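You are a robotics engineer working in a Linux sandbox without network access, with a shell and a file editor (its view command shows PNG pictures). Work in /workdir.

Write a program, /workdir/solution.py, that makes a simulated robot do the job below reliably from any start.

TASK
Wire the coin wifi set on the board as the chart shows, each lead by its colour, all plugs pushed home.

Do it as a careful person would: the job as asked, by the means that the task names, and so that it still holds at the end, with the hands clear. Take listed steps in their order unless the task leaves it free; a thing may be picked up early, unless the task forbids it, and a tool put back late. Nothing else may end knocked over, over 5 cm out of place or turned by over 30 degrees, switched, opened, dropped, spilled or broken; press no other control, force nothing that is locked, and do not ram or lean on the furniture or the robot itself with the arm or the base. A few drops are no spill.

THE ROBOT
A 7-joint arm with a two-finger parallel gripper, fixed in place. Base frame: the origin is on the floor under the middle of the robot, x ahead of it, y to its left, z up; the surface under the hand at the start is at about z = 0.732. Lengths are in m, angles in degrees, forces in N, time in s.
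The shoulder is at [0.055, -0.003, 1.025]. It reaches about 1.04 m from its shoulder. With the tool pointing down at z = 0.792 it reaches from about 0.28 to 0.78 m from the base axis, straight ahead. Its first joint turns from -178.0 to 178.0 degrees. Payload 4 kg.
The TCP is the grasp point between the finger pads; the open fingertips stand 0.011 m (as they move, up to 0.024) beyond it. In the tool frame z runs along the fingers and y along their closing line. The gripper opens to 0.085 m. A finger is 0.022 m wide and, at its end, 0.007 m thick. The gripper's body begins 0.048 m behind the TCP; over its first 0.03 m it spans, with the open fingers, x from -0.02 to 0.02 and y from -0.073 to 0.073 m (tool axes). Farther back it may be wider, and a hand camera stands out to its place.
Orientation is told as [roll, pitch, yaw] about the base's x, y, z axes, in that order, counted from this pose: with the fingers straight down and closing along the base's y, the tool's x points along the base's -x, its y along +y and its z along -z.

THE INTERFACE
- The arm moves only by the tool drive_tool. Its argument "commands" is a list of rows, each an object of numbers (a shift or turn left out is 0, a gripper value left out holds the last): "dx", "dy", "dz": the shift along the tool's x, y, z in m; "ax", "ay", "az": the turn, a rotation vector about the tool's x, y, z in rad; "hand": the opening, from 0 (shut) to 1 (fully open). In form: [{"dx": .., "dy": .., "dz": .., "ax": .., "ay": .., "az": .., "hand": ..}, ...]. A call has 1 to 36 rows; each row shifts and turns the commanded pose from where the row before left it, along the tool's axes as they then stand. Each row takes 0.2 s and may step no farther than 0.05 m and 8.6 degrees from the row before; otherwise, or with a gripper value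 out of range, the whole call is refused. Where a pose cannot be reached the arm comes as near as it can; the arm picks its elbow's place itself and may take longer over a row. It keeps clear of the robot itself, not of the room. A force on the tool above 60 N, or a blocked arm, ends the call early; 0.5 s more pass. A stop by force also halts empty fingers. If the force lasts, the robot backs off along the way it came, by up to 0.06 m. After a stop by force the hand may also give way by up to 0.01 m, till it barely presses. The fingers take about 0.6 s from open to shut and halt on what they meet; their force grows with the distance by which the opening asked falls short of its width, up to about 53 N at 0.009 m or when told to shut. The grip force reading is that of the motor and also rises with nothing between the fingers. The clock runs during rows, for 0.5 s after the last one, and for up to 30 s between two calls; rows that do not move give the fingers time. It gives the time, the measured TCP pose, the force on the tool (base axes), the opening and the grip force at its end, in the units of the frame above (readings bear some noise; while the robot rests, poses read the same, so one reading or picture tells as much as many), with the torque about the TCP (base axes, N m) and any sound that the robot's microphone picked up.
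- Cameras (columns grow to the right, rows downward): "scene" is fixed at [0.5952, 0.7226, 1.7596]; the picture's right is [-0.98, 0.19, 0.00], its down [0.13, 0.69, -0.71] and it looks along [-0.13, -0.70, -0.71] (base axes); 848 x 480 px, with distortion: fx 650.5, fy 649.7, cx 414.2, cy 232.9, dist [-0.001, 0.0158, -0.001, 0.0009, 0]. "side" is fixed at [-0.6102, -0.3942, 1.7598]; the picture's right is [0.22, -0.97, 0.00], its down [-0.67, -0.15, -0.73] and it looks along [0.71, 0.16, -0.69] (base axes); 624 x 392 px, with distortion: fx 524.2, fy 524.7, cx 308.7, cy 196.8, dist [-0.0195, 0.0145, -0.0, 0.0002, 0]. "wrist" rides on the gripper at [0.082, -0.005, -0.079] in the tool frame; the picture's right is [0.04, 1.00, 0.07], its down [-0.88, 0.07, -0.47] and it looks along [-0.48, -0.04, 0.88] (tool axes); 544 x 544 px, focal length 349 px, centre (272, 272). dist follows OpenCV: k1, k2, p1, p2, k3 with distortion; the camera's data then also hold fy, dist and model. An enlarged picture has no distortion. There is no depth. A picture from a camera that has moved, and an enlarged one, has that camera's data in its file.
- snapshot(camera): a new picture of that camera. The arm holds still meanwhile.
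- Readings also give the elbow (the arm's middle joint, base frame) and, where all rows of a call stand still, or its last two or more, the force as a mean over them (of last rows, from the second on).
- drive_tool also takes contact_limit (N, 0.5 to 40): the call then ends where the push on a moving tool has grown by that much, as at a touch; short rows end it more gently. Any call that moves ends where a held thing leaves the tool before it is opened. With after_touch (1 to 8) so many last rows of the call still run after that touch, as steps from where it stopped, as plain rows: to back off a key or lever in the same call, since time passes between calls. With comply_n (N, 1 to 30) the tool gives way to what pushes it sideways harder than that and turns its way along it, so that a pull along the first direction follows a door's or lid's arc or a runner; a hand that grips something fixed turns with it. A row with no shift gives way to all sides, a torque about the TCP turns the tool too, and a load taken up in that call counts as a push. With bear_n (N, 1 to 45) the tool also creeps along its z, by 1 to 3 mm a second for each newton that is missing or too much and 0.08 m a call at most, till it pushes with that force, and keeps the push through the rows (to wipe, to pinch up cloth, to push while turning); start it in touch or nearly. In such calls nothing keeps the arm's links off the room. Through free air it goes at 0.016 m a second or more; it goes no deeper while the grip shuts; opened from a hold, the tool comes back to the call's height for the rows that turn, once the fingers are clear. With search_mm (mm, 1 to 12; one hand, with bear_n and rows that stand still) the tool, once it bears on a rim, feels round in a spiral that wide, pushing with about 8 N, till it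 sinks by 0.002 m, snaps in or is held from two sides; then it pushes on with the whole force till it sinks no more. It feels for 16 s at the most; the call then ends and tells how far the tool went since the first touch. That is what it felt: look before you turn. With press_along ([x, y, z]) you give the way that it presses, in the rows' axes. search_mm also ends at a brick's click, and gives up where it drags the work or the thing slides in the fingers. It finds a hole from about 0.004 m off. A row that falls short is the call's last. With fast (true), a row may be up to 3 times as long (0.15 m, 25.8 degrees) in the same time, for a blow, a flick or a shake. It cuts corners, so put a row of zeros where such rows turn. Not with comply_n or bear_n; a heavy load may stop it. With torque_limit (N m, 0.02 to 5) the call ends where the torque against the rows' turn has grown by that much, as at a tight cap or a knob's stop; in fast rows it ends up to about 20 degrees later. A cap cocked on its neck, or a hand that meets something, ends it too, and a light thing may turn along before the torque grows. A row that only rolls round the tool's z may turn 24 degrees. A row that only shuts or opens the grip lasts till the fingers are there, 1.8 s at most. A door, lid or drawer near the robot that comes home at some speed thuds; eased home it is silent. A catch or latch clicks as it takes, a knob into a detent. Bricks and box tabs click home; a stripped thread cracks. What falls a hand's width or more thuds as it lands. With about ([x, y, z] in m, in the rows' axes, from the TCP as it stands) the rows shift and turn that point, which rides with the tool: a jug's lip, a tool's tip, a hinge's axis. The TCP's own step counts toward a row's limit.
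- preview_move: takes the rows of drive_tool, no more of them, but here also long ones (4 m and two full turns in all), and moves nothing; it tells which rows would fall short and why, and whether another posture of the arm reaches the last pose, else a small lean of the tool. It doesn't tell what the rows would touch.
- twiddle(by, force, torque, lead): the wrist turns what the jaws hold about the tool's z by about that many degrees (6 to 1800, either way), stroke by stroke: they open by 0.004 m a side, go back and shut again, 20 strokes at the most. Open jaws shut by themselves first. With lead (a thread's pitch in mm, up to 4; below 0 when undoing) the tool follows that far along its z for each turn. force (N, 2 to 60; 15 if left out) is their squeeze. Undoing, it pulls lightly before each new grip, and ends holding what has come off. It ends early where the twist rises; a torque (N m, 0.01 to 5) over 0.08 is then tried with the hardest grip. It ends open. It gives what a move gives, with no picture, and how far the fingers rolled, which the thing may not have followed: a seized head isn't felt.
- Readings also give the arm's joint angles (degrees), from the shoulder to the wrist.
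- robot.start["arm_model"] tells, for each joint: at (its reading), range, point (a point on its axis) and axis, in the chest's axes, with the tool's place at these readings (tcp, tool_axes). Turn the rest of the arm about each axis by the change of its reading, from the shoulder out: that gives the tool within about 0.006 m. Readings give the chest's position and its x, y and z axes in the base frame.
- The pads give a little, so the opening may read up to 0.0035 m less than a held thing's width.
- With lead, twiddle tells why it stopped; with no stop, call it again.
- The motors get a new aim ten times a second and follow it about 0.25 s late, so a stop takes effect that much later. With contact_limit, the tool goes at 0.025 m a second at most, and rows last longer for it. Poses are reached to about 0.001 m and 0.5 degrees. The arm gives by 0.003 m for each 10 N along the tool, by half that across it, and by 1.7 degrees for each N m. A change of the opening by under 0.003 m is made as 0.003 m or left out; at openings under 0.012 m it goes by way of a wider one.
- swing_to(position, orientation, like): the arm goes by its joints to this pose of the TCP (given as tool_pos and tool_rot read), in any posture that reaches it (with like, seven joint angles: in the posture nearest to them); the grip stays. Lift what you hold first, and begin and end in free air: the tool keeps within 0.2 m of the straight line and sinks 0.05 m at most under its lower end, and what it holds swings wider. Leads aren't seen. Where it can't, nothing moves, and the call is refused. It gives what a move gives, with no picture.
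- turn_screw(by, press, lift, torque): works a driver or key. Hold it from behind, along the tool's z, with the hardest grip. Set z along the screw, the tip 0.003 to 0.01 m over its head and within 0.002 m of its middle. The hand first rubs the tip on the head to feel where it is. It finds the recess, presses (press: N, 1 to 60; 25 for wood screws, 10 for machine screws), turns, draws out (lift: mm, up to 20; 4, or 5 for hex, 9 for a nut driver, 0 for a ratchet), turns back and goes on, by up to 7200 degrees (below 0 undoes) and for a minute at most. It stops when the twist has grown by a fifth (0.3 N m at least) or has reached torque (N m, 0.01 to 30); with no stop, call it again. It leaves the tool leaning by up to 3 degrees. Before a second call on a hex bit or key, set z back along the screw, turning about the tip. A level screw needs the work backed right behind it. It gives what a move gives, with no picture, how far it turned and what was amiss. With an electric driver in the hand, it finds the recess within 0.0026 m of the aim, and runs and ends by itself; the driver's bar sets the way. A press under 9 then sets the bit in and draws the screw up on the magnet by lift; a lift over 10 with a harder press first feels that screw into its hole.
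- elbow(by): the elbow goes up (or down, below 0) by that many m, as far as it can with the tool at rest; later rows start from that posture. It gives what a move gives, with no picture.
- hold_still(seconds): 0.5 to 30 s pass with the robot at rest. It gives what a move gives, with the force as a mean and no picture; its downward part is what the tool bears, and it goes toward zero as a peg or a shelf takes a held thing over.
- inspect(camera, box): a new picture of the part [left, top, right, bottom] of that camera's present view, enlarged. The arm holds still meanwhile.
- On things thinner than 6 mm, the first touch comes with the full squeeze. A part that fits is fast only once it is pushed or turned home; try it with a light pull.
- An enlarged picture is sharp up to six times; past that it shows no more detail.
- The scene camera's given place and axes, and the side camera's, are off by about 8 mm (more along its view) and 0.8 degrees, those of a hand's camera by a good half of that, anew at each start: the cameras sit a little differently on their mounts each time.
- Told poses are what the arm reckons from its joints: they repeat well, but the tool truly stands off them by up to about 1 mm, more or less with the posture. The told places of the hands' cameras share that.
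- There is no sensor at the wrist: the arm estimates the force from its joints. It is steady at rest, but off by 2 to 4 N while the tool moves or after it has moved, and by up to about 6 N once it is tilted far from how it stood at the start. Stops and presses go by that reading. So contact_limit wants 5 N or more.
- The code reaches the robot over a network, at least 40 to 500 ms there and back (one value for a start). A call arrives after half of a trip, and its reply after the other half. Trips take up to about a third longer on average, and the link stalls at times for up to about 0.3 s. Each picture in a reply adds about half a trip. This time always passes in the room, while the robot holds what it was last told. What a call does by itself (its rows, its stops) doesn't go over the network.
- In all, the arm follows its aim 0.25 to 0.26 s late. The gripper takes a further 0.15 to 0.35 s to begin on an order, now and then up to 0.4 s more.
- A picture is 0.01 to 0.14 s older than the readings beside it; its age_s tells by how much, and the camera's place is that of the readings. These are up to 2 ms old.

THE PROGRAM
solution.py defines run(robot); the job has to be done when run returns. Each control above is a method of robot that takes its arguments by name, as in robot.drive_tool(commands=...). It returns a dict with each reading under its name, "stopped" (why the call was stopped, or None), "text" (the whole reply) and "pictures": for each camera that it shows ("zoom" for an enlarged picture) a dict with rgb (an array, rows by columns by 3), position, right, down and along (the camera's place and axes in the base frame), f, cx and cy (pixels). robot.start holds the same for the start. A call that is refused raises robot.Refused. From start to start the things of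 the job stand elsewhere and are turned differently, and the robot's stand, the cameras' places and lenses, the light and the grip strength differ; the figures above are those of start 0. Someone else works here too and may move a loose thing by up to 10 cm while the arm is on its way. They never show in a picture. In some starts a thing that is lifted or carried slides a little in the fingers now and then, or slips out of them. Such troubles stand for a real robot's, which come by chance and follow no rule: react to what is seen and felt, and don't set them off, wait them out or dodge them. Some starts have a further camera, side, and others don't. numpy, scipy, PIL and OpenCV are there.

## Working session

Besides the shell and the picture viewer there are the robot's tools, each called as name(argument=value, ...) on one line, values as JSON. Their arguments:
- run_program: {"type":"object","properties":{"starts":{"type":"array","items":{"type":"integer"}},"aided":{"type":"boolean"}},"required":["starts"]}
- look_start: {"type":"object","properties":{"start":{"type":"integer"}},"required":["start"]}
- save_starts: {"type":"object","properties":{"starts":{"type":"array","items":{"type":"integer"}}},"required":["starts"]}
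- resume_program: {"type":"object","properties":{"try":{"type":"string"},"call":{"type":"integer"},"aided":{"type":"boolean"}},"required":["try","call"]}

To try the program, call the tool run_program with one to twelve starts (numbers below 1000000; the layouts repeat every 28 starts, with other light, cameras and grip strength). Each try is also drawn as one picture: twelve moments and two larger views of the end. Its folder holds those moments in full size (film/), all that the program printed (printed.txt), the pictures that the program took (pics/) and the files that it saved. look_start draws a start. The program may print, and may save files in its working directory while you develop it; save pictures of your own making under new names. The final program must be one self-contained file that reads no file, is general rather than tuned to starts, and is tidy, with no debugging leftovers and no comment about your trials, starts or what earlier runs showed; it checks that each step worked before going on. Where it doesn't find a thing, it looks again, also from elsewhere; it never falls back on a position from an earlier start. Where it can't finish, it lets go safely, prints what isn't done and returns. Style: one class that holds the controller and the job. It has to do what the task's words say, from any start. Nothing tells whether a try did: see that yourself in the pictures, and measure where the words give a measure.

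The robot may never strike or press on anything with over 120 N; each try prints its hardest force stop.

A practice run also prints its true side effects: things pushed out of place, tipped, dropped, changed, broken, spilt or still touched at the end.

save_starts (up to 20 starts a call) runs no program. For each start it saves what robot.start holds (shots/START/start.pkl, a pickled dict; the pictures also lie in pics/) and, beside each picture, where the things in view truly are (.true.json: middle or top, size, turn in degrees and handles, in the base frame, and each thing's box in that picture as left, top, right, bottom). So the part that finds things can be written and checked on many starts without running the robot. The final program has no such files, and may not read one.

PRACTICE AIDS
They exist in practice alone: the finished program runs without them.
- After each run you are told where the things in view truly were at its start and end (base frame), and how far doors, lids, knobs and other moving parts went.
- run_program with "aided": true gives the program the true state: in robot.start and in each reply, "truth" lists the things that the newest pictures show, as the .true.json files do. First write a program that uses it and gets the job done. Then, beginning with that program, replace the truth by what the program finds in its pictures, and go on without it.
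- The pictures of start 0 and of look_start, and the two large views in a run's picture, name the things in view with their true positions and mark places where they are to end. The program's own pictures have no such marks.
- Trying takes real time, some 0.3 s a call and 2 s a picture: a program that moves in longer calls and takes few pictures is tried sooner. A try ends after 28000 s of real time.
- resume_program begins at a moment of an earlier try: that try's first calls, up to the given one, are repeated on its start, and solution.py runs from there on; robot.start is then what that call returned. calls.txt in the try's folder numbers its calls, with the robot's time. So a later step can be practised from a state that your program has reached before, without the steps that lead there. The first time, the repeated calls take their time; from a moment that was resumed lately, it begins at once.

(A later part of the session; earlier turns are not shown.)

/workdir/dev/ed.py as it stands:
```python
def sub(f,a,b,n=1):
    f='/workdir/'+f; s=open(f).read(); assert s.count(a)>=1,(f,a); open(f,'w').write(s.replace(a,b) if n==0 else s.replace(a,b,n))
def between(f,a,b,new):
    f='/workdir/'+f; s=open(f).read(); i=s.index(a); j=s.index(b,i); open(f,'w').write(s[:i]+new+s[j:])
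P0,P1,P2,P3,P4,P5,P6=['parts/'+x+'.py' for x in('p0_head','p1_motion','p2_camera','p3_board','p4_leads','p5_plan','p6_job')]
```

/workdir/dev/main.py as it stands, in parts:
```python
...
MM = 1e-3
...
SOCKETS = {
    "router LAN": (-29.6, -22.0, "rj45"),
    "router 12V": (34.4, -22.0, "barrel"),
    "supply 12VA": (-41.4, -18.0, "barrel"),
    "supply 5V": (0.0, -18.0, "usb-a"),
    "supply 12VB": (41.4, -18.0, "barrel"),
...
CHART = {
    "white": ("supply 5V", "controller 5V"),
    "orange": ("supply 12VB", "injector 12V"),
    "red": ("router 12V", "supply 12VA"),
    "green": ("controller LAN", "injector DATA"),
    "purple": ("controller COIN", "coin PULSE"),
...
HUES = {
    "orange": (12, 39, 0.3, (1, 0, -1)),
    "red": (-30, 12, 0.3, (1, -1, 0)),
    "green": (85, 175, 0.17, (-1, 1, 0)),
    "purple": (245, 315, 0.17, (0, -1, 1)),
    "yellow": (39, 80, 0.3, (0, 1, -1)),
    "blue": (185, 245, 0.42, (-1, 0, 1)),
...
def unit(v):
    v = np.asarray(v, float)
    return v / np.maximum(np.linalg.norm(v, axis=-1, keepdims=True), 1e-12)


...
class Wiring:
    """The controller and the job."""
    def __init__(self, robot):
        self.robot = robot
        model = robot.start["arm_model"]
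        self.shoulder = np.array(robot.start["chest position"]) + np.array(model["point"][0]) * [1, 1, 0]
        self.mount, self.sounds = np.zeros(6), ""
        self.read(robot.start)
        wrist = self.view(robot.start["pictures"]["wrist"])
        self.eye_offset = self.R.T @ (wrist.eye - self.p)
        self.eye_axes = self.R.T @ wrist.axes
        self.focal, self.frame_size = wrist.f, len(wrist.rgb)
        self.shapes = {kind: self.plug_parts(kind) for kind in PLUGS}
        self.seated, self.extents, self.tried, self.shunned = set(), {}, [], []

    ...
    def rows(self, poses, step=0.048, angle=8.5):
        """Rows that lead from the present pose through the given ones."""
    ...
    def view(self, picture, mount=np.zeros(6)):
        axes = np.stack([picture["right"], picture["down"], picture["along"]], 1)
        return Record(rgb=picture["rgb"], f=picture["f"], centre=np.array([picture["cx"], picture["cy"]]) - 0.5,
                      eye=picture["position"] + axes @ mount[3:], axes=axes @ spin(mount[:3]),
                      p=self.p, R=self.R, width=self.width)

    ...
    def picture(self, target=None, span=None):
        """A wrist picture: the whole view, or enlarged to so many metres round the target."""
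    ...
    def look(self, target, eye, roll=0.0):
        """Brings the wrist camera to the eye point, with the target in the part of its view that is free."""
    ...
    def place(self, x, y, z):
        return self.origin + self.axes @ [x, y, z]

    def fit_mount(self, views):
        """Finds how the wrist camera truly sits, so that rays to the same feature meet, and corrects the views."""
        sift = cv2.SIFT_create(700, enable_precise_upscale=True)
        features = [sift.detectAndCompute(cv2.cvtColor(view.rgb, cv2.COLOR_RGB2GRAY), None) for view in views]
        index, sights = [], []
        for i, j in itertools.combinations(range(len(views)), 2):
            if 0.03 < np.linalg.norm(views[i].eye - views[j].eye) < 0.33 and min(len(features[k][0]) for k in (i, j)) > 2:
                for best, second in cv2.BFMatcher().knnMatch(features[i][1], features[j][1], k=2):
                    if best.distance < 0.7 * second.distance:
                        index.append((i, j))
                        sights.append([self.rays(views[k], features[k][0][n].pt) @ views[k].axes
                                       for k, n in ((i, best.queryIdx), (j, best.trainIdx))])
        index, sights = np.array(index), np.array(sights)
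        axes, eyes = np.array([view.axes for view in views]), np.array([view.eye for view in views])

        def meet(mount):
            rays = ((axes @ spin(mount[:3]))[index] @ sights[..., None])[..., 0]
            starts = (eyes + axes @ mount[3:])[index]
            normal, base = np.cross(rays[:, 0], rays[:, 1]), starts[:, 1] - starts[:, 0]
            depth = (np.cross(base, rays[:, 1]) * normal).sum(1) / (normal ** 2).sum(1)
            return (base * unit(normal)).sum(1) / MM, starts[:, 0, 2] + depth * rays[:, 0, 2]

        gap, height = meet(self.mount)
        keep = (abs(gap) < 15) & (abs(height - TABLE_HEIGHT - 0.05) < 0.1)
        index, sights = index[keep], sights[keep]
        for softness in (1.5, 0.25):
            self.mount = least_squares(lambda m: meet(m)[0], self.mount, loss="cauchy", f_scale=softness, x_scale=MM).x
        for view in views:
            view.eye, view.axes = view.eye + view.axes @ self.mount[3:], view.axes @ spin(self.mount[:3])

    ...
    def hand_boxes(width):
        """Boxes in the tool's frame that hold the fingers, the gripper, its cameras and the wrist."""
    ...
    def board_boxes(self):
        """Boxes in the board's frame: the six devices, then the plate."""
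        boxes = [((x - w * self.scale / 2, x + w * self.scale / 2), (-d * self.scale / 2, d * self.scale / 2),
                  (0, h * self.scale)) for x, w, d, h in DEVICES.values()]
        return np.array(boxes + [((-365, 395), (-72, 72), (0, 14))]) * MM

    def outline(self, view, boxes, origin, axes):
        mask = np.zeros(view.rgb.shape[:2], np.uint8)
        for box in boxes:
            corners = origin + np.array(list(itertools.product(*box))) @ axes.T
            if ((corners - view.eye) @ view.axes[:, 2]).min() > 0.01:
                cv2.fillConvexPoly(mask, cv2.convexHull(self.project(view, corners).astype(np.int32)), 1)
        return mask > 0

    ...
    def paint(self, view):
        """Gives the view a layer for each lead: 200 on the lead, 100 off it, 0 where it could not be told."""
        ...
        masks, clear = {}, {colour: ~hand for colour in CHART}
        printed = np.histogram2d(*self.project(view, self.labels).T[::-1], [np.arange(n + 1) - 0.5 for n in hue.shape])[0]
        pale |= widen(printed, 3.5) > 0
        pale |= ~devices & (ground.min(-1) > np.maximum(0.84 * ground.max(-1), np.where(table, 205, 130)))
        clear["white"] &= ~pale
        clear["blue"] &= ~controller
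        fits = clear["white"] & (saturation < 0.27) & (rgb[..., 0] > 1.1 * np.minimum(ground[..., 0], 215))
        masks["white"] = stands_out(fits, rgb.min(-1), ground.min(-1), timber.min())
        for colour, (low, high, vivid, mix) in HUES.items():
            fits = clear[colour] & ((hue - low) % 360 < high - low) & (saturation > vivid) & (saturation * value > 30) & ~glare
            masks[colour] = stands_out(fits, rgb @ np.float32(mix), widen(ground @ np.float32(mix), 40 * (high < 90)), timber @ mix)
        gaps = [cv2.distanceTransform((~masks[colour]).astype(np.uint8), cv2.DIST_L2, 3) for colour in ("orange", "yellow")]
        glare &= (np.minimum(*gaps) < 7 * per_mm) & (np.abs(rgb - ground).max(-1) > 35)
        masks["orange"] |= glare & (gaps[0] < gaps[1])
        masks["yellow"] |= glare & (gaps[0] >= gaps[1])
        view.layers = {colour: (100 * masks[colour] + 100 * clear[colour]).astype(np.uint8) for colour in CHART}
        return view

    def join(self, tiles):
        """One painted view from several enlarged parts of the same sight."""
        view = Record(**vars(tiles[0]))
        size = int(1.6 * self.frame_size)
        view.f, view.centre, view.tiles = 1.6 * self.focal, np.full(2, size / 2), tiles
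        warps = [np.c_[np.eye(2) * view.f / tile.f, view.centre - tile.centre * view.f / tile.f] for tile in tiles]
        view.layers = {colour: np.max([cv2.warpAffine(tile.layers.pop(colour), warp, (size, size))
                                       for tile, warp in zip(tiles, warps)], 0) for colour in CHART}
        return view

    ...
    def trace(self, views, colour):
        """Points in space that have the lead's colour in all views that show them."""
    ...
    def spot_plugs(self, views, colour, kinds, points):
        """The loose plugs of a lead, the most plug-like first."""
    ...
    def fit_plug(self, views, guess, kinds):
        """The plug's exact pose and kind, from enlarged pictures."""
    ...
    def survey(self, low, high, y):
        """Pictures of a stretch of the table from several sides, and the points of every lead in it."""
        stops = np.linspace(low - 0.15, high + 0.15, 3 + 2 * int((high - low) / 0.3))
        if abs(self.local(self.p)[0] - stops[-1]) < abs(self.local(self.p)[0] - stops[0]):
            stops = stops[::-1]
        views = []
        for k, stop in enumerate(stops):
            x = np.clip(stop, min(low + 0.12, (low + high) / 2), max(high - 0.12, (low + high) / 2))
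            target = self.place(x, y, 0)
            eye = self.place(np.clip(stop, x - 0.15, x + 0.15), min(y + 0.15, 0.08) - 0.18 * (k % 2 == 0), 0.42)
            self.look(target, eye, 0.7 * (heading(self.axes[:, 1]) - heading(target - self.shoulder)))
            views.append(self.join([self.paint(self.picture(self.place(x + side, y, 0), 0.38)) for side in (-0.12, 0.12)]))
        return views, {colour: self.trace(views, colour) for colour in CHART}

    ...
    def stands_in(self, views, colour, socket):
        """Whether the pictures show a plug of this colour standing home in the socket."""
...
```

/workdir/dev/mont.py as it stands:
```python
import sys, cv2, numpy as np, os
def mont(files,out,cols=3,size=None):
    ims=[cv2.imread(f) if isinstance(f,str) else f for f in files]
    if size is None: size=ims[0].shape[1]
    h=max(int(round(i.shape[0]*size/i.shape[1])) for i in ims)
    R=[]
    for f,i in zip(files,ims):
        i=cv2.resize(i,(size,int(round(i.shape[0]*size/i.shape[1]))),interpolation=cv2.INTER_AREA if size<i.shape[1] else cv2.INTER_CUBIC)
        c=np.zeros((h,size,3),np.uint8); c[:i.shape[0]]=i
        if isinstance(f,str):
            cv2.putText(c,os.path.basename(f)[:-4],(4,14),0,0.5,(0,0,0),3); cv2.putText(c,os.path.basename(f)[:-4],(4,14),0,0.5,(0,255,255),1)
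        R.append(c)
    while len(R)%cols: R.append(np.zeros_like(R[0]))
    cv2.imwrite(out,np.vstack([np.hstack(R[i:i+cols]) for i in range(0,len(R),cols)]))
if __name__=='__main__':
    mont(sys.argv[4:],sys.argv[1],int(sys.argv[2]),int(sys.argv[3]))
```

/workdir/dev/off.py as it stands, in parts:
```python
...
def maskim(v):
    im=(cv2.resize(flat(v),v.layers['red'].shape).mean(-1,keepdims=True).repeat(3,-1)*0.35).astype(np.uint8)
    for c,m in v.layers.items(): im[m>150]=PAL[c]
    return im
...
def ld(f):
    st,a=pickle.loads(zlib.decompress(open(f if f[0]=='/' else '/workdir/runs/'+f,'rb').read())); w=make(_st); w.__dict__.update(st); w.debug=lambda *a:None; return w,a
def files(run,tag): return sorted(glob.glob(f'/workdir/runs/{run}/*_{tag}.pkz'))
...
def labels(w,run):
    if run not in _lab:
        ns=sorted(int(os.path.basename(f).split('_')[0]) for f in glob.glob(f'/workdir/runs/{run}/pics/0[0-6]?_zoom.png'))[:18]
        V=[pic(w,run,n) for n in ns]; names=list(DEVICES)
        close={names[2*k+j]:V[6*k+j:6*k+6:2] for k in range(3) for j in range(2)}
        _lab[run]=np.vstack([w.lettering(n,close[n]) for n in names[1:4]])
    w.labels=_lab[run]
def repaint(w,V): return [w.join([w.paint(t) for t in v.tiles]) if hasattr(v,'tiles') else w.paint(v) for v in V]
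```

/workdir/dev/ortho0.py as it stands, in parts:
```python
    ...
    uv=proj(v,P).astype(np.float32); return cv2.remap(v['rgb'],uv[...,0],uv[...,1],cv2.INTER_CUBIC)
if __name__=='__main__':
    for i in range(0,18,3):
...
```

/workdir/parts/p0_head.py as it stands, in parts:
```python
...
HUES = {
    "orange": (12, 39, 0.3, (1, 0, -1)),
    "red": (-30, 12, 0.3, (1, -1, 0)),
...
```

View /workdir/pics/a.png

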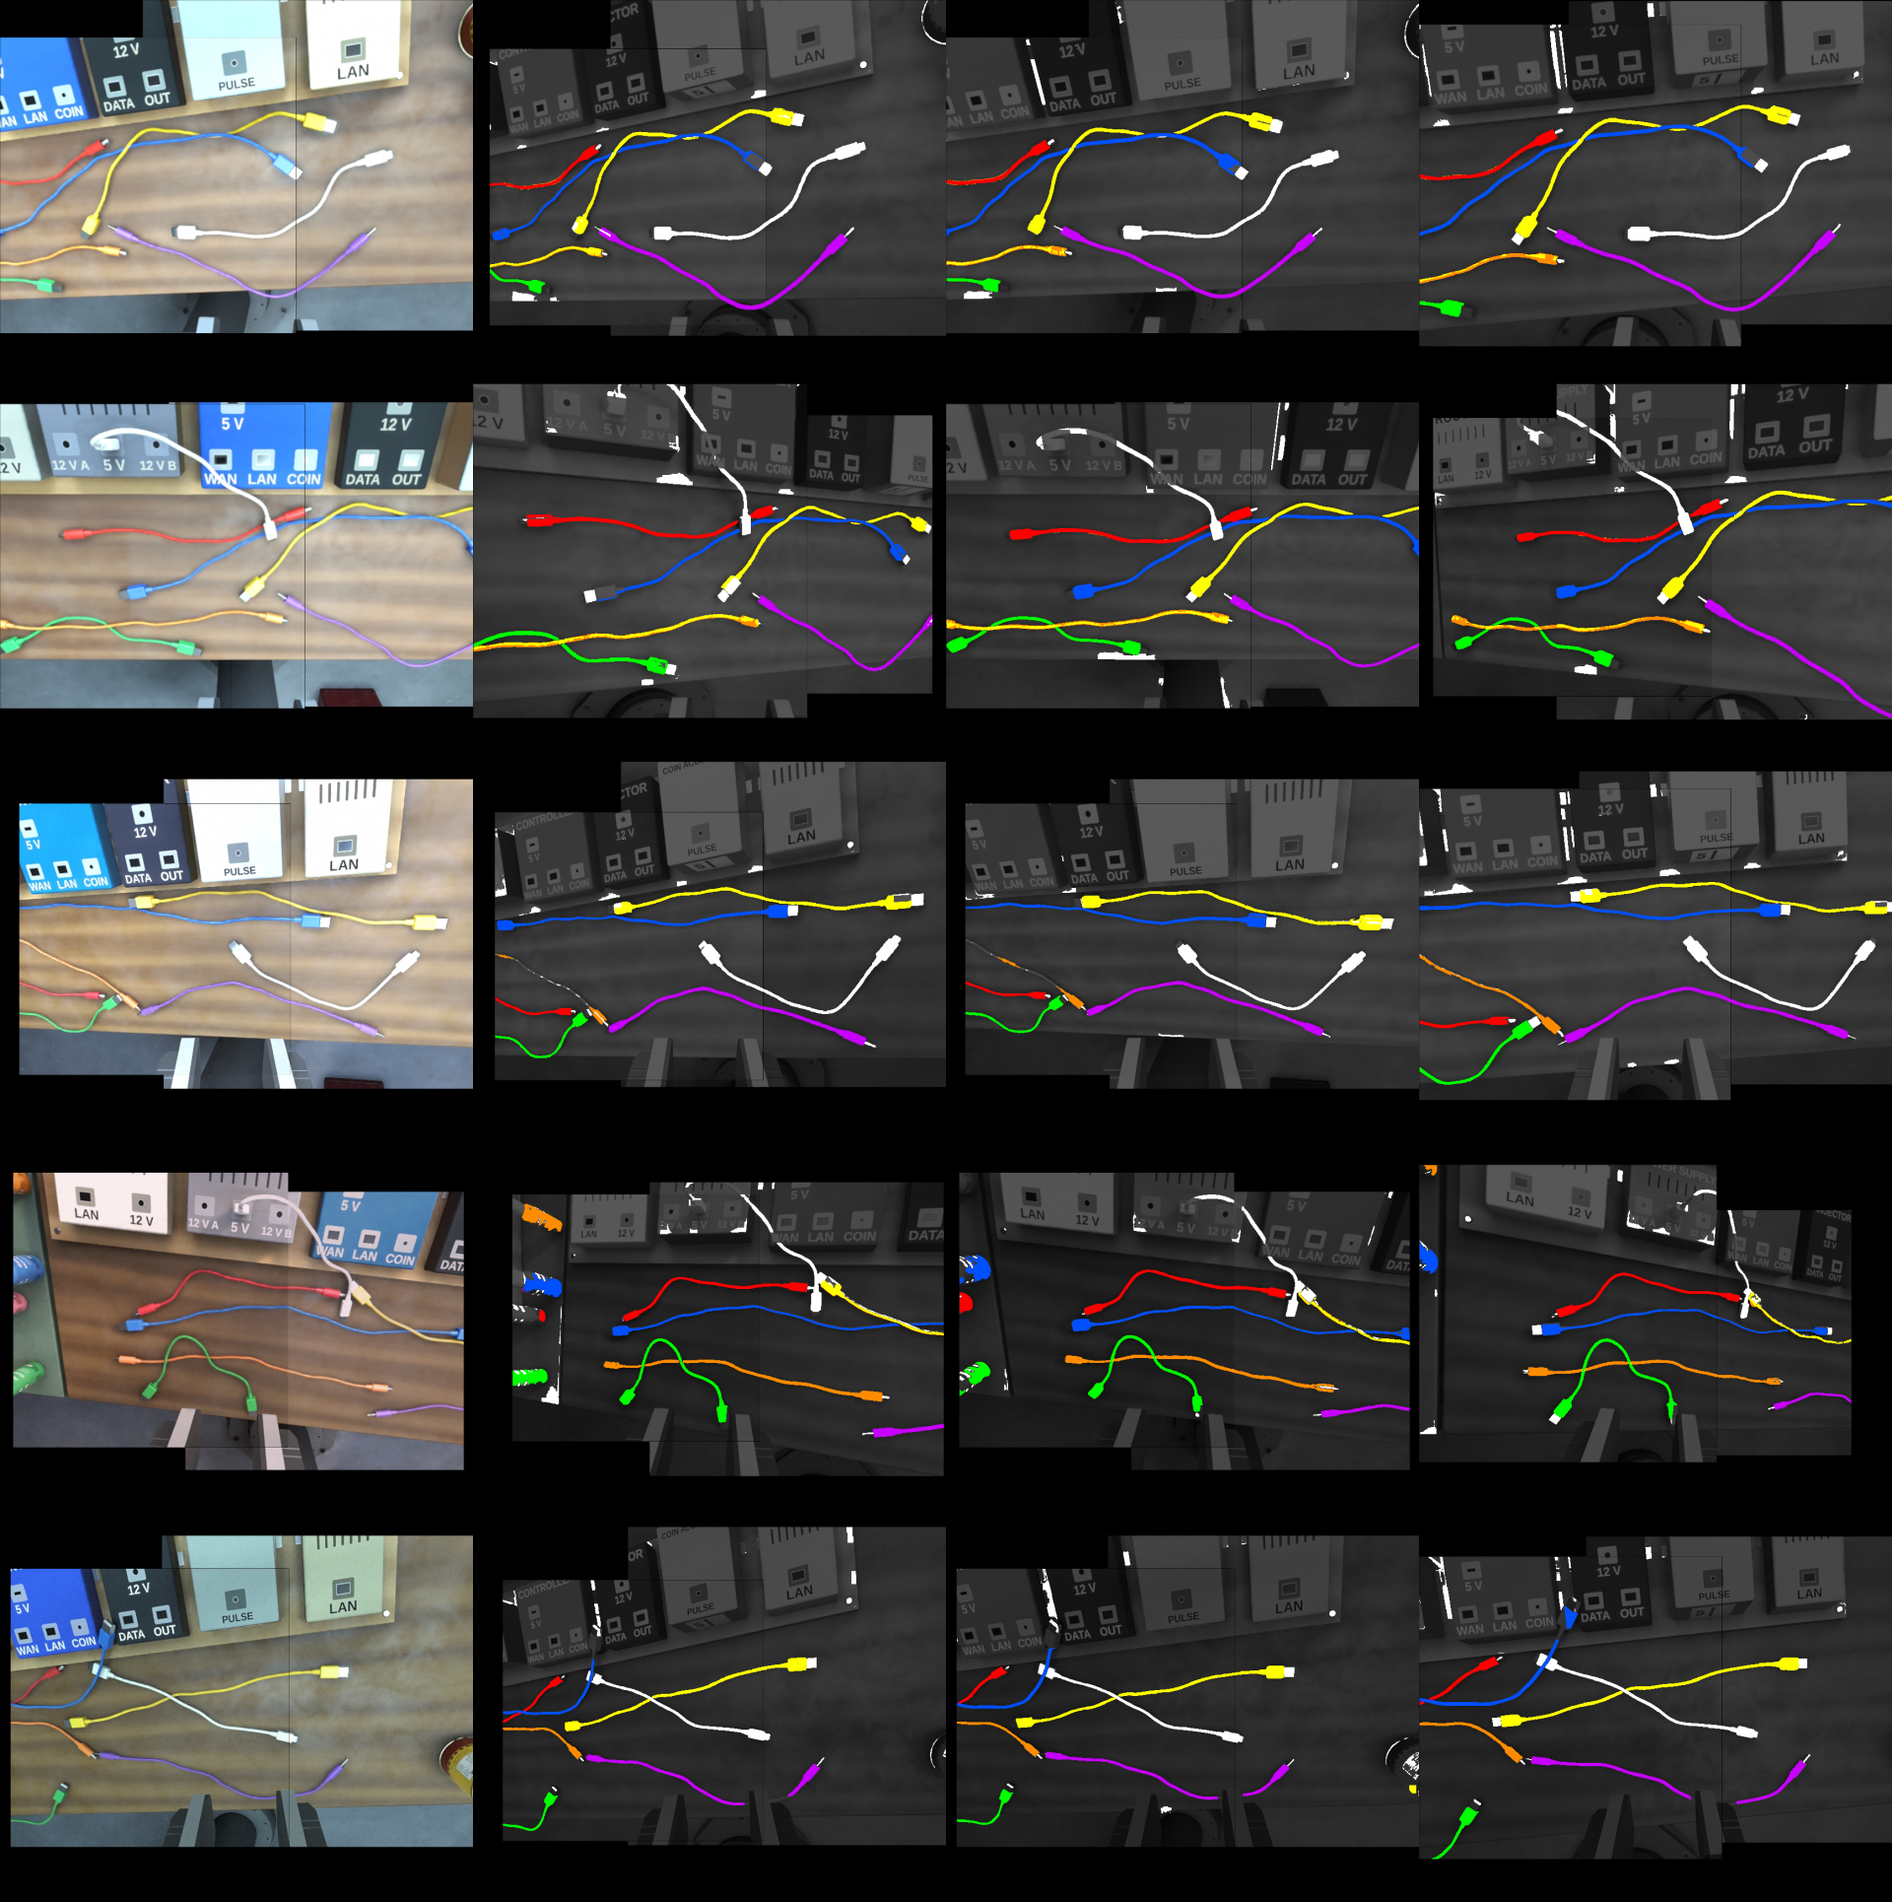

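```bash
cd /workdir/dev && cat > o_hue2.py <<'E'
from off import *
seen=set(); rows=[]
for r in sorted(glob.glob('/workdir/runs/0[01][0589]_*'))[::-1]:
    run=r.split('/')[-1]; st=run.split('start')[1]
    if st in seen or not files(run,'survey'): continue
    seen.add(st); w,(V,L,P)=ld(files(run,'survey')[0]); H=[]
    for v in V:
        for t in getattr(v,'tiles',[v]):
            rgb=cv2.GaussianBlur(t.rgb.astype(np.float32),(0,0),0.7); per_mm = MM * t.f / (t.eye[2] - w.origin[2])
            coarse = cv2.resize(t.rgb, None, fx=0.4 / per_mm, fy=0.4 / per_mm, interpolation=cv2.INTER_AREA)
            ground = cv2.resize(cv2.medianBlur(coarse, 19), t.rgb.shape[1::-1]).astype(np.float32)
            h,s,val=cv2.split(cv2.cvtColor(rgb,cv2.COLOR_RGB2HSV))
            tab=w.outline(t,[((x, x + 0.11), (-0.28, -0.085), (0, 0)) for x in np.arange(-0.38, 0.3, 0.11)],w.origin,w.axes)&~w.outline(t,w.board_boxes(),w.origin,w.axes)
            m=tab&(np.linalg.norm(rgb-ground,axis=-1)>50)&(s>0.2)
            m=cv2.erode(m.astype(np.uint8),np.ones((3,3)))>0
            H.append((h[m]+30)%360)
    hist=np.histogram(np.concatenate(H),np.arange(0,361,1))[0]; im=np.full((56,1440,3),255,np.uint8)
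    for k,c in enumerate(hist): im[56-int(min(54,np.sqrt(c)*0.7)):,4*k:4*k+4]=cv2.cvtColor(np.float32([[[(k-30)%360,1,220]]]),cv2.COLOR_HSV2BGR)[0,0]
    for lo,hi,_,_ in HUES.values(): im[:,4*(hi+30)]=0; im[:,4*(lo+30)]=0
    cv2.putText(im,st,(2,20),0,0.6,(0,0,0)); rows.append(im)
cv2.imwrite('/workdir/pics/a.png',np.vstack(rows))
E
python3 o_hue2.py; ls /workdir/shots | tr '\n' ' '
```

```text
0 1 10 11 12 13 14 15 17 18 19 2 20 21 22 23 24 25 26 27 3 4 5 6 7 8 9 
```

View /workdir/pics/a.png

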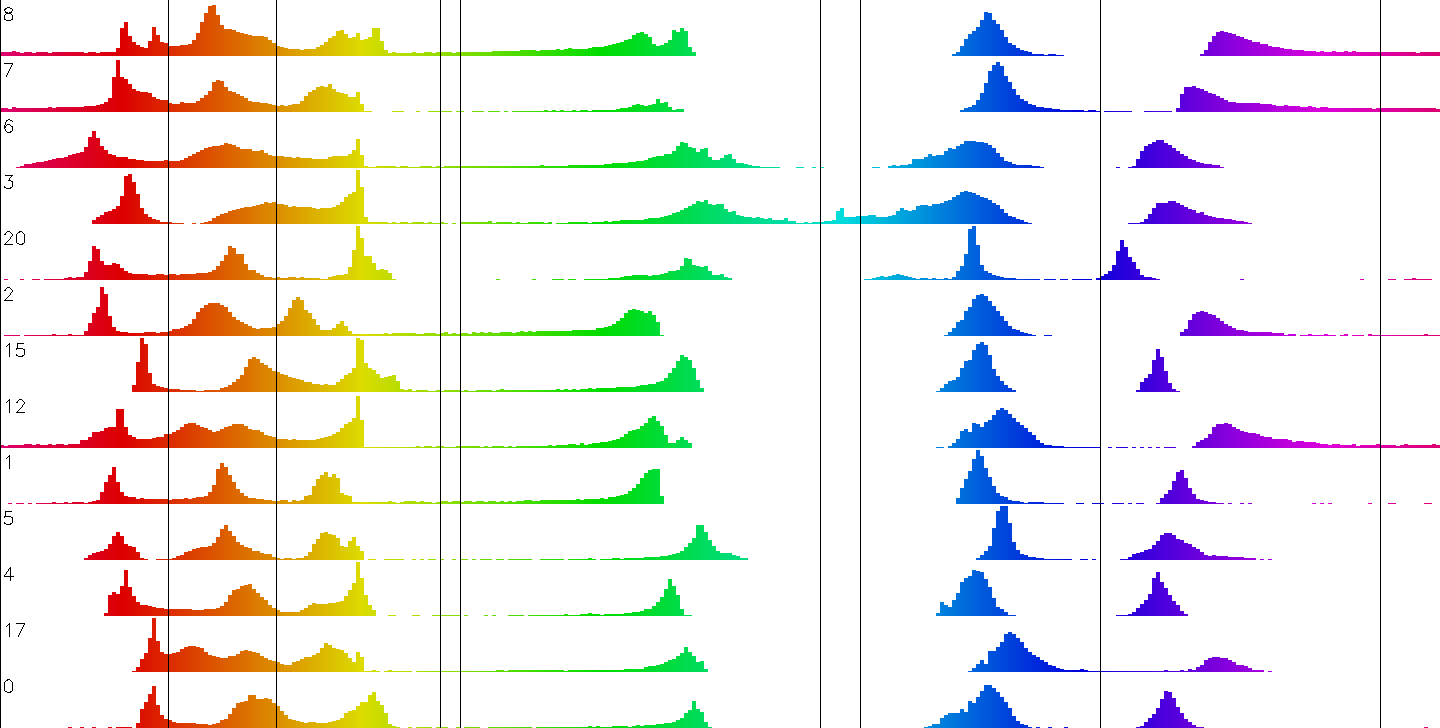

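```bash
cd /workdir/dev && python3 - <<'E'
from ed import *
sub(P0,'''        self.seated, self.extents,''','''        self.bands = {colour: list(look[:2]) for colour, look in HUES.items()}
        self.seated, self.extents,''')
sub(P4,'''        for colour, (low, high, vivid, mix) in HUES.items():
''','''        for colour, (low, high) in self.bands.items():
            vivid, mix = HUES[colour][2:]
''')
sub(P4,'''        gaps = [cv2.dist''','''        view.hues = (hue[np.any([masks[colour] for colour in HUES], 0) & table & ~plate & ~devices] + 30) % 360 - 30
        gaps = [cv2.dist''')
sub(P4,'''    def join(self, tiles):''','''    def learn_hues(self, views):
        """Sets the borders between kindred colours midway between the hues that the leads have in this light."""
        hues = np.concatenate([self.paint(view).hues for view in views])
        for pair in (("red", "orange"), ("orange", "yellow"), ("blue", "purple")) * 5:
            below, beyond = (self.bands[colour] for colour in pair)
            groups = [hues[(hues > low) & (hues < high)] for low, high in (below, beyond)]
            if min(map(len, groups)) > 50:
                below[1] = beyond[0] = np.mean([np.median(group) for group in groups])

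    def join(self, tiles):''')
sub(P4,'''        views = []
        for k, stop in enumerate(stops):''','''        sights = []
        for k, stop in enumerate(stops):''')
sub(P4,'''            views.append(self.join([self.paint(self.picture(self.place(x + side, y, 0), 0.38)) for side in (-0.12, 0.12)]))
''','''            sights.append([self.picture(self.place(x + side, y, 0), 0.38) for side in (-0.12, 0.12)])
        if not self.seated and high - low > 0.6:
            self.learn_hues(sum(sights, []))
        views = [self.join([self.paint(tile) for tile in tiles]) for tiles in sights]
''')
E
cat > o_stress.py <<'E'
from off import *
import main
from multiprocessing import Pool
cv2.setNumThreads(1)
exec(os.environ.get('MOD',''))
def job(a):
    run,gain=a
    w,(V,L,P)=ld(files(run,'survey')[0])
    if not hasattr(w,'labels'): labels(w,run)
    T=[t for v in V for t in v.tiles]
    for t in T: t.rgb=np.clip(t.rgb*np.float32(gain),0,255).astype(np.uint8)
    w.learn_hues(T); V=repaint(w,V); o=f"{run[9:]:>2} {gain} {w.bands['red'][1]:.0f} {w.bands['orange'][1]:.0f} {w.bands['blue'][1]:.0f}"
    for c in os.environ.get('C','white orange red yellow').split():
        pts=w.trace(V,c); Q=w.spot_plugs(V,c,sorted({SOCKETS[s][2] for s in CHART[c]}),pts)
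        o+=f" | {c[:2]} {len(pts)//100} "+' '.join(f'{q.score*100:.0f}' for q in Q[:3])
    return o,np.hstack([cv2.resize(maskim(v)[100:700],(400,276),interpolation=cv2.INTER_AREA) for v in V[1:5]])
if __name__=='__main__':
    G=eval(os.environ.get('G','[1]'))
    R=Pool(2).map(job,[(r,g) for r in sys.argv[1:] for g in G],1)
    for o,_ in R: print(o)
    cv2.imwrite('/workdir/pics/a.png',np.vstack([im for _,im in R]))
E
time python3 o_stress.py 015_start{3,6,8,2,12,7} 010_start{17,0}; MOD='main.HUES["orange"]=(12,39,0.3,(1.4,0,-1))' C=orange python3 o_stress.py 015_start{3,6,8,2,12,7} 010_start{17,0}
```

```text
 3 1 19 46 238 | wh 96 100 98 79 | or 64 100 96 63 | re 43 100 99 60 | ye 53 100 85 59
 6 1 10 40 238 | wh 102 100 100 75 | or 30 100 91 59 | re 34 99 96 58 | ye 40 86 83 55
 8 1 16 40 249 | wh 60 100 100 70 | or 21 96 93 52 | re 30 99 84 57 | ye 39 89 70 56
 2 1 10 33 245 | wh 82 100 100 66 | or 59 99 87 60 | re 39 100 99 58 | ye 57 100 93 59
12 1 12 36 250 | wh 75 100 100 83 | or 55 100 99 61 | re 33 100 99 58 | ye 54 98 86 57
 7 1 12 36 246 | wh 50 100 99 60 | or 52 99 99 63 | re 29 98 98 58 | ye 56 100 99 58
17 1 19 39 250 | wh 84 100 98 75 | or 42 99 98 60 | re 30 99 98 58 | ye 49 100 97 58
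 0 1 21 47 240 | wh 69 100 99 78 | or 40 100 99 58 | re 33 100 100 58 | ye 47 95 92 57
 3 1 19 47 238 | or 60 100 96 62
 6 1 11 40 238 | or 35 100 93 58
 8 1 16 40 249 | or 32 100 96 55
 2 1 10 33 245 | or 65 100 100 63
12 1 12 36 250 | or 52 100 99 59
 7 1 12 36 246 | or 52 100 98 60
17 1 19 39 250 | or 54 99 99 66
 0 1 22 47 240 | or 39 100 99 57
real	0m29.979s
user	0m56.786s
sys	0m0.630s
```

```bash
cd /workdir/dev && sed -i 's/"orange": (12, 39, 0.3, (1, 0, -1))/"orange": (12, 39, 0.3, (1.4, 0, -1))/' ../parts/p0_head.py && G='[0.7,1.2,(1.1,1,0.9),(0.9,1.03,1.1)]' C='white orange red yellow green blue purple' python3 o_stress.py 015_start{3,6,8,2,20} 010_start17
```

```text
 3 0.7 20 48 238 | wh 92 100 98 76 | or 41 97 68 62 | re 42 100 99 61 | ye 31 88 59 56 | gr 62 100 99 60 | bl 77 84 73 69 | pu 52 100 99 64
 3 1.2 19 46 239 | wh 122 98 91 84 | or 55 99 86 61 | re 44 98 97 61 | ye 38 84 67 60 | gr 58 100 84 60 | bl 59 71 61 57 | pu 48 97 84 64
 3 (1.1, 1, 0.9) 19 41 248 | wh 90 100 98 74 | or 64 100 96 62 | re 45 100 99 61 | ye 60 99 92 60 | gr 62 100 99 59 | bl 56 73 64 51 | pu 44 100 91 63
 3 (0.9, 1.03, 1.1) 23 59 230 | wh 157 100 98 83 | or 23 89 53 53 | re 40 100 98 59 | ye 26 75 58 57 | gr 62 100 99 59 | bl 117 98 96 68 | pu 57 100 96 64
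 6 0.7 11 43 238 | wh 97 100 100 75 | or 23 100 73 58 | re 34 99 95 58 | ye 20 69 62 53 | gr 52 100 97 59 | bl 80 99 97 66 | pu 49 100 99 60
 6 1.2 10 40 239 | wh 132 100 100 83 | or 19 93 71 58 | re 29 94 88 59 | ye 25 67 63 55 | gr 58 100 95 64 | bl 61 96 75 65 | pu 51 93 90 63
 6 (1.1, 1, 0.9) 13 37 248 | wh 94 100 100 70 | or 39 100 95 74 | re 32 97 93 58 | ye 48 94 89 56 | gr 54 100 97 62 | bl 53 95 74 70 | pu 43 95 95 60
 6 (0.9, 1.03, 1.1) 10 51 230 | wh 112 100 100 81 | or 16 94 54 51 | re 29 98 88 59 | ye 16 51 51 50 | gr 54 100 97 65 | bl 97 100 97 70 | pu 71 99 97 67
 8 0.7 16 42 249 | wh 59 100 100 70 | or 25 100 95 51 | re 23 99 58 56 | ye 21 79 58 55 | gr 53 99 98 53 | bl 74 100 100 67 | pu 46 100 98 61
 8 1.2 16 37 253 | wh 76 100 99 94 | or 24 92 87 50 | re 32 98 93 58 | ye 48 91 80 57 | gr 54 99 99 52 | bl 73 100 100 67 | pu 46 100 95 61
 8 (1.1, 1, 0.9) 16 36 260 | wh 53 100 99 70 | or 35 100 95 55 | re 30 99 84 57 | ye 53 94 90 55 | gr 50 99 99 51 | bl 57 100 100 63 | pu 16 76 62 53
 8 (0.9, 1.03, 1.1) 18 52 240 | wh 66 100 100 67 | or 27 99 93 55 | re 30 99 81 58 | ye 16 51 51 51 | gr 65 99 98 67 | bl 82 100 100 65 | pu 52 100 99 62
 2 0.7 10 34 244 | wh 79 100 100 67 | or 50 100 96 59 | re 39 100 99 58 | ye 29 89 82 55 | gr 45 100 90 54 | bl 55 100 88 69 | pu 51 100 95 60
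 2 1.2 10 33 246 | wh 91 100 100 79 | or 63 100 97 66 | re 39 99 98 58 | ye 52 93 88 59 | gr 45 100 90 55 | bl 64 98 86 73 | pu 59 100 93 63
 2 (1.1, 1, 0.9) 12 30 256 | wh 76 100 100 67 | or 75 100 99 72 | re 39 100 99 58 | ye 61 100 92 58 | gr 43 100 90 55 | bl 22 71 71 66 | pu 43 100 88 60
 2 (0.9, 1.03, 1.1) 10 42 236 | wh 98 100 100 85 | or 42 80 79 60 | re 40 100 99 58 | ye 23 85 64 55 | gr 44 100 90 56 | bl 103 100 99 69 | pu 60 100 95 62
20 0.7 12 44 232 | wh 44 100 81 68 | or 40 100 98 57 | re 34 99 97 60 | ye 51 98 94 55 | gr 34 100 99 51 | bl 73 100 92 56 | pu 38 99 98 59
20 1.2 12 44 232 | wh 60 100 87 84 | or 44 100 99 59 | re 35 99 97 60 | ye 60 100 98 57 | gr 35 100 98 54 | bl 65 100 80 56 | pu 45 100 98 62
20 (1.1, 1, 0.9) 14 39 237 | wh 48 100 86 67 | or 41 100 97 58 | re 35 100 96 59 | ye 59 100 97 54 | gr 35 100 99 51 | bl 57 100 80 53 | pu 37 99 98 58
20 (0.9, 1.03, 1.1) 12 54 227 | wh 41 100 82 72 | or 40 100 96 58 | re 34 99 99 60 | ye 31 77 65 56 | gr 33 100 99 50 | bl 85 100 95 57 | pu 43 99 98 61
17 0.7 20 41 250 | wh 78 100 98 75 | or 47 99 98 61 | re 30 99 98 60 | ye 29 100 56 55 | gr 48 100 98 54 | bl 54 100 87 63 | pu 46 100 100 60
17 1.2 19 38 249 | wh 105 100 98 85 | or 43 96 89 59 | re 33 100 99 59 | ye 44 100 80 58 | gr 51 100 98 56 | bl 51 98 86 59 | pu 47 100 96 60
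17 (1.1, 1, 0.9) 19 35 262 | wh 67 100 98 66 | or 53 99 97 69 | re 31 100 98 58 | ye 55 96 95 67 | gr 49 100 98 53 | bl 36 95 87 61 | pu 35 98 90 58
17 (0.9, 1.03, 1.1) 23 51 241 | wh 94 100 98 77 | or 32 92 89 63 | re 31 100 99 58 | ye 27 100 57 56 | gr 50 100 98 55 | bl 70 100 87 65 | pu 47 100 100 60
```

```bash
cd /workdir/dev && for m in '(39,80,0.3,(0,1.4,-1))' '(39,80,0.15,(0,1,-1))' '(39,80,0.15,(0,1.4,-1))'; do echo $m; MOD="main.HUES['yellow']=$m; main.HUES['orange']=(12,39,$m[2],(1.4,0,-1))" G='[1,0.7,(0.9,1.03,1.1)]' C='yellow orange' python3 o_stress.py 015_start{3,6,8,2} | paste - - - | sed 's/(0.9, 1.03, 1.1)/cool/'; done
```

```text
(39,80,0.3,(0,1.4,-1))
 3 1 19 47 238 | ye 52 100 88 58 | or 60 100 95 62	 3 0.7 20 48 238 | ye 32 88 56 56 | or 41 97 67 60	 3 cool 24 60 230 | ye 24 76 57 56 | or 24 86 55 53
 6 1 11 40 238 | ye 39 90 85 54 | or 35 100 92 57	 6 0.7 11 43 238 | ye 23 82 63 52 | or 23 100 73 56	 6 cool 10 52 230 | ye 15 52 51 48 | or 16 94 54 51
 8 1 16 40 249 | ye 49 92 81 54 | or 31 100 96 55	 8 0.7 16 42 249 | ye 40 92 83 54 | or 25 100 95 51	 8 cool 18 52 240 | ye 17 49 49 46 | or 28 99 92 55
 2 1 10 33 245 | ye 56 100 96 56 | or 65 100 100 63	 2 0.7 10 34 244 | ye 48 98 92 55 | or 50 100 96 59	 2 cool 10 43 236 | ye 20 85 58 53 | or 42 80 79 60
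(39,80,0.15,(0,1,-1))
 3 1 19 47 238 | ye 55 100 88 58 | or 60 100 94 62	 3 0.7 20 48 238 | ye 34 90 58 58 | or 41 97 69 60	 3 cool 24 60 230 | ye 29 75 58 57 | or 26 88 57 54
 6 1 11 40 238 | ye 42 91 89 56 | or 36 100 94 58	 6 0.7 11 43 238 | ye 22 72 64 55 | or 23 100 75 57	 6 cool 10 52 230 | ye 18 55 52 51 | or 21 100 59 56
 8 1 16 40 249 | ye 42 90 74 56 | or 32 100 96 55	 8 0.7 16 42 249 | ye 21 79 55 55 | or 25 100 95 51	 8 cool 18 52 240 | ye 17 52 51 48 | or 27 99 92 55
 2 1 10 33 245 | ye 58 100 94 59 | or 65 100 100 63	 2 0.7 10 34 244 | ye 33 90 82 55 | or 52 99 98 59	 2 cool 10 44 236 | ye 38 89 85 58 | or 56 93 92 60
(39,80,0.15,(0,1.4,-1))
 3 1 19 47 238 | ye 54 100 88 58 | or 58 100 91 62	 3 0.7 20 48 238 | ye 50 100 78 55 | or 41 97 69 61	 3 cool 24 60 230 | ye 27 75 57 53 | or 27 88 55 54
 6 1 11 40 238 | ye 53 99 95 54 | or 34 100 86 57	 6 0.7 11 43 238 | ye 37 88 87 53 | or 24 100 76 58	 6 cool 11 52 230 | ye 16 56 51 49 | or 21 100 61 57
 8 1 16 40 249 | ye 63 97 96 54 | or 32 100 96 55	 8 0.7 16 42 249 | ye 59 96 94 52 | or 25 100 95 51	 8 cool 19 52 240 | ye 19 53 49 48 | or 28 99 92 55
 2 1 10 33 245 | ye 59 100 99 57 | or 65 100 100 63	 2 0.7 10 34 244 | ye 58 100 99 55 | or 52 99 98 59	 2 cool 10 45 236 | ye 42 90 89 56 | or 56 93 93 60
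```

```bash
cd /workdir/dev && sed -i 's/"yellow": (39, 80, 0.3, (0, 1, -1))/"yellow": (39, 85, 0.15, (0, 1.4, -1))/' ../parts/p0_head.py && cat > o_tint.py <<'E'
from off import *
import main
from multiprocessing import Pool
cv2.setNumThreads(1)
def mk(kind):
    def tint(self,view,colour):
        rgb = cv2.GaussianBlur(view.rgb.astype(np.float32), (0, 0), 1.2)
        rgb[self.outline(view, self.hand_boxes(view.width)[:9], view.p, view.R)] = np.nan
        m=np.float32(HUES[colour][3])
        if kind==0: return rgb@np.sign(m)/(rgb.max(-1)+40)
        if kind==1: return rgb@m/(rgb.max(-1)+40)
        if kind==2: return 1.3*rgb@m/(rgb.max(-1)+120)
        if kind==3: return rgb@m/200
    return tint
def job(f):
    w,(V,p)=ld(f)
    if p.colour not in('orange','yellow'): return None
    o=[]
    for k in range(4):
        Wiring.tint=mk(k); g=Record(colour=p.colour,middle=p.middle+[0.001,-0.001,0.001],axis=unit(p.axis+[0.05,0.05,-0.1])); q=w.fit_plug(V,g,[p.kind]); o+=[q.fit,np.linalg.norm(q.middle-p.middle)*1000]
    return f,p.colour,p.fit,o
R=[r for r in Pool(2).map(job,sorted(glob.glob('/workdir/runs/015_*/*_measure.pkz'))) if r]
for f,c,fit,o in R:
    if fit<0.62 or max(o[1::2])>0.6: print(f[-26:-12],c,round(fit,2),np.round(o,2))
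print(np.mean([r[3] for r in R if r[2]>0.35],0))
E
python3 o_tint.py
```

```text
15_start1/0953 yellow 0.16 [0.18 6.14 0.19 4.6  0.17 6.41 0.21 5.35]
5_start12/0302 orange 0.62 [0.54 0.12 0.64 0.03 0.7  0.08 0.75 0.17]
15_start2/0544 orange 0.46 [0.49 0.41 0.58 0.35 0.59 0.09 0.73 0.33]
15_start6/0242 orange 0.38 [0.37 0.02 0.42 0.19 0.49 0.44 0.63 0.71]
15_start6/0251 orange 0.1 [0.11 8.43 0.11 8.45 0.13 8.17 0.17 4.96]
15_start6/0311 orange 0.45 [0.38 0.56 0.41 0.56 0.5  0.64 0.65 1.05]
15_start6/0407 orange 0.46 [0.46 0.1  0.49 0.02 0.56 0.2  0.63 0.29]
15_start6/0963 yellow 0.58 [0.58 0.02 0.59 0.04 0.59 0.19 0.62 0.7 ]
15_start8/0216 orange 0.44 [0.43 0.22 0.45 0.16 0.48 0.21 0.65 0.23]
15_start8/0274 orange 0.45 [0.44 0.18 0.49 0.39 0.58 0.21 0.75 0.32]
15_start8/0689 yellow 0.53 [0.53 0.04 0.64 0.14 0.69 0.14 0.75 0.27]
15_start8/0750 yellow 0.57 [0.58 0.05 0.63 0.23 0.66 0.22 0.68 0.3 ]
[0.704 0.064 0.738 0.09  0.784 0.123 0.817 0.211]
```

```bash
cd /workdir/dev && cat > o_st.py <<'E'
from off import *
for f in sorted(glob.glob('/workdir/runs/'+sys.argv[1]+'_*/*_check.pkz')):
    w,(V,)=ld(f); o=[]
    w.debug=lambda tag,so,q,h:o.append(f"{q.colour[:2]} {q.fit*100:.0f} {(q.middle-h.middle)[2]*1000:+.1f}")
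    for c,S in CHART.items():
        for s in S:
            if s in w.seated: w.stands_in(V[s.split()[0]],c,s)
    print(f.split('/')[-2][9:],'|'.join(o))
E
python3 o_st.py 015; grep -h CHECK ../runs/015_start{6,8}/log.txt | cut -c1-330
```

```text
1 wh 52 +0.8|wh 41 +0.6|or 77 +0.4|or 71 +0.3|re 84 -0.4|re 65 +0.4|gr 40 +0.5|gr 57 +0.6|pu 59 -0.1|pu 55 -0.4|ye 59 +0.2|ye 52 -0.6|bl 43 +0.1|bl 77 +0.4
12 wh 58 -0.0|wh 42 +0.8|or 79 -0.4|or 65 +0.5|re 76 -1.7|re 82 -0.7|gr 38 +0.6|gr 54 +0.6|pu 50 +0.1|pu 70 -1.1|ye 53 +0.7|ye 59 -0.3|bl 41 +0.6|bl 66 -0.3
15 wh 45 +0.4|wh 46 +1.6|or 61 -0.8|or 59 +0.5|re 67 -0.6|re 63 -1.3|gr 41 +1.3|gr 42 +1.1|pu 49 +0.4|pu 64 -1.2|ye 64 +1.1|ye 59 -1.1|bl 36 +0.6|bl 61 -0.3
20 wh 52 +0.2|wh 46 -0.0|or 78 -0.0|or 70 +0.3|re 72 -0.4|re 71 -0.0|gr 66 +0.3|gr 52 +0.7|pu 33 +0.1|pu 75 -0.4|ye 68 +0.8|ye 72 +0.1|bl 39 +0.1|bl 65 -0.1
3 wh 50 +1.1|wh 43 +0.7|or 66 +0.9|or 67 +0.1|re 62 -0.3|re 64 +0.6|gr 73 +0.5|gr 55 +1.0|pu 46 +0.3|pu 65 -0.3|ye 66 +0.7|ye 71 +0.6|bl 42 +0.4|bl 62 +0.0
6 wh 43 +0.4|wh 41 +0.7|or 65 +1.2|or 49 -0.9|re 49 +0.6|re 62 +0.5|gr 27 -0.5|gr 42 -0.3|pu 43 -0.8|pu 53 +0.5|ye 49 +0.3|ye 54 +0.0|bl 27 +0.1|bl 49 +0.9
7 wh 33 -0.1|wh 48 +0.9|or 68 +0.3|or 59 +1.1|re 74 -0.9|re 70 -0.1|gr 47 +0.8|gr 50 +0.8|pu 42 +0.7|pu 61 -0.5|ye 54 +0.6|ye 52 -0.5|bl 37 +0.8|bl 71 -0.6
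8 wh 46 +0.0|wh 40 +0.0|or 71 -0.1|or 67 -0.8|re 72 -0.6|re 71 -0.5|gr 65 -0.5|gr 58 -0.3|pu 45 -0.7|pu 54 +0.4|ye 58 -0.2|ye 44 +0.8|bl 50 -0.9|bl 62 -0.5
1328 t1803 CHECK lost set() con 5V 0.41 0.7|sup 5V 0.43 0.4|sup2VB 0.63 1.2|inj12V 0.48 -1.0|rou12V 0.49 0.6|sup2VA 0.62 0.5|conLAN 0.27 -0.5|injATA 0.42 -0.3|conOIN 0.43 -0.8|coiLSE 0.53 0.5|aerLAN 0.53 0.0|injOUT 0.49 -0.2|conWAN 0.27 0.1|rouLAN 0.49 0.9|
1028 t1725 CHECK lost set() con 5V 0.40 0.0|sup 5V 0.46 0.0|sup2VB 0.71 -0.2|inj12V 0.67 -0.8|sup2VA 0.71 -0.5|rou12V 0.72 -0.6|injATA 0.58 -0.3|conLAN 0.65 -0.5|conOIN 0.45 -0.7|coiLSE 0.54 0.4|injOUT 0.53 -0.4|aerLAN 0.43 0.8|conWAN 0.50 -0.9|rouLAN 0.62 -0.5|
```

```bash
cd /workdir && ./lg 015_start2 120 520 170 | grep -E "measure|plan|pinch|grip|SETB" | sed 's/TRUE.*//'
```

```text
151 measure white usb-c [1.9 -102 9.7] yaw -87 pitch -29 roll -12 fit 0.55 
151 plan controller 5V 46 NONE best 4.2
161 pinch cost 0.6 w 0.0 [0.4 -74.4 29.8] span 0.034 goal [-192.3 -142 3.7] -147 1.2
163 SETBACK white its plug did not lie so that it could be taken
185 measure white usb-c [6.4 -109.3 6.1] yaw -81 pitch -15 roll 9 fit 0.67 
185 plan controller 5V 17 NONE best 4.3
204 pinch cost 0.1 w 0.0 [16.6 -108.6 37.9] span 0.033 goal [-192.3 -142 3.7] -147 1.2
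206 SETBACK white its plug did not lie so that it could be taken
228 measure white usb-c [6.7 -109.3 6.3] yaw -81 pitch -15 roll -9 fit 0.64 
229 plan controller 5V 11 cost 4.31 slant 57 clutter 4.1 open 21 room 3.7 rolls [9.2 -6.4] swerve 0 n 22 cam B yz -0.16
243 grip w 0.0 gap 11.6 dp [-1.1 -4.8 4.7] [-1.8 -5.5 12.2]
245 SETBACK white the plug is not properly in the fingers
267 measure white usb-c [17.9 -93.7 10.7] yaw -35 pitch 1 roll 13 fit 0.40 
276 measure white usb-c [2.8 -112.9 6.7] yaw -85 pitch -17 roll 5 fit 0.66 
277 plan controller 5V 12 cost 3.95 slant 57 clutter 3.2 open 17 room 5.8 rolls [-1.7 -6.4] swerve 0 n 21 cam B yz 0.09
292 grip w 0.0 gap 11.6 dp [0.1 -0.7 3.3] [1.9 -0.6 0.3]
294 SETBACK white the plug is not properly in the fingers
316 measure white usb-c [1.4 -85.1 15.2] yaw 37 pitch -50 roll 35 fit 0.21 
325 measure white usb-c [8.8 -112.5 6.1] yaw -66 pitch -4 roll 4 fit 0.72 
326 plan controller 5V 7 cost 5.08 slant 63 clutter 3.6 open 21 room 3.2 rolls [19.1 -6.4] swerve 0 n 23 cam B yz 0.06
339 grip w 0.0 gap 11.6 dp [0.3 0.6 1.6] [3 -1.3 4.8]
341 SETBACK white the plug is not properly in the fingers
363 measure white usb-c [4.1 -79.4 16.8] yaw 50 pitch -61 roll -3 fit 0.29 
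372 measure white usb-c [-79.5 -28.7 43.1] yaw 120 pitch -5 roll 60 fit 0.13 
381 measure white usb-c [11.8 -112.4 4.3] yaw -60 pitch -3 roll 5 fit 0.71 
382 plan controller 5V 7 cost 6.67 slant 69 clutter 3.3 open 21 room 0.7 rolls [24.4 -6.4] swerve 0 n 23 cam B yz 0.09
394 SETBACK white something lies under the fingers
416 measure white usb-c [3.5 -79.2 18.3] yaw 37 pitch -61 roll -10 fit 0.28 
425 measure white usb-c [-78.9 -28.6 34.9] yaw 118 pitch -35 roll 43 fit 0.12 
434 measure white usb-c [12 -112.1 4.9] yaw -60 pitch -3 roll 8 fit 0.62 
434 plan controller 5V 1 NONE best 8.4
451 pinch cost 1.4 w 0.0 [-10.9 -79.9 11.2] span 0.04 goal [-192.3 -142 3.7] -147 1.2
453 SETBACK white its plug did not lie so that it could be taken
475 measure white usb-c [3.9 -79.1 16.8] yaw -174 pitch 66 roll -15 fit 0.39 
484 measure white usb-c [-80 -27.9 39.9] yaw 119 pitch -19 roll 54 fit 0.13 
493 measure white usb-c [11.9 -111.9 4.3] yaw -61 pitch -3 roll 5 fit 0.70 
493 plan controller 5V 4 NONE best 8.3
512 pinch cost 4.0 w 0.0 [-57.6 -64.6 78.5] span 0.112 goal [-192.3 -142 3.7] -147 1.2
514 SETBACK white its plug did not lie so that it could be taken
```

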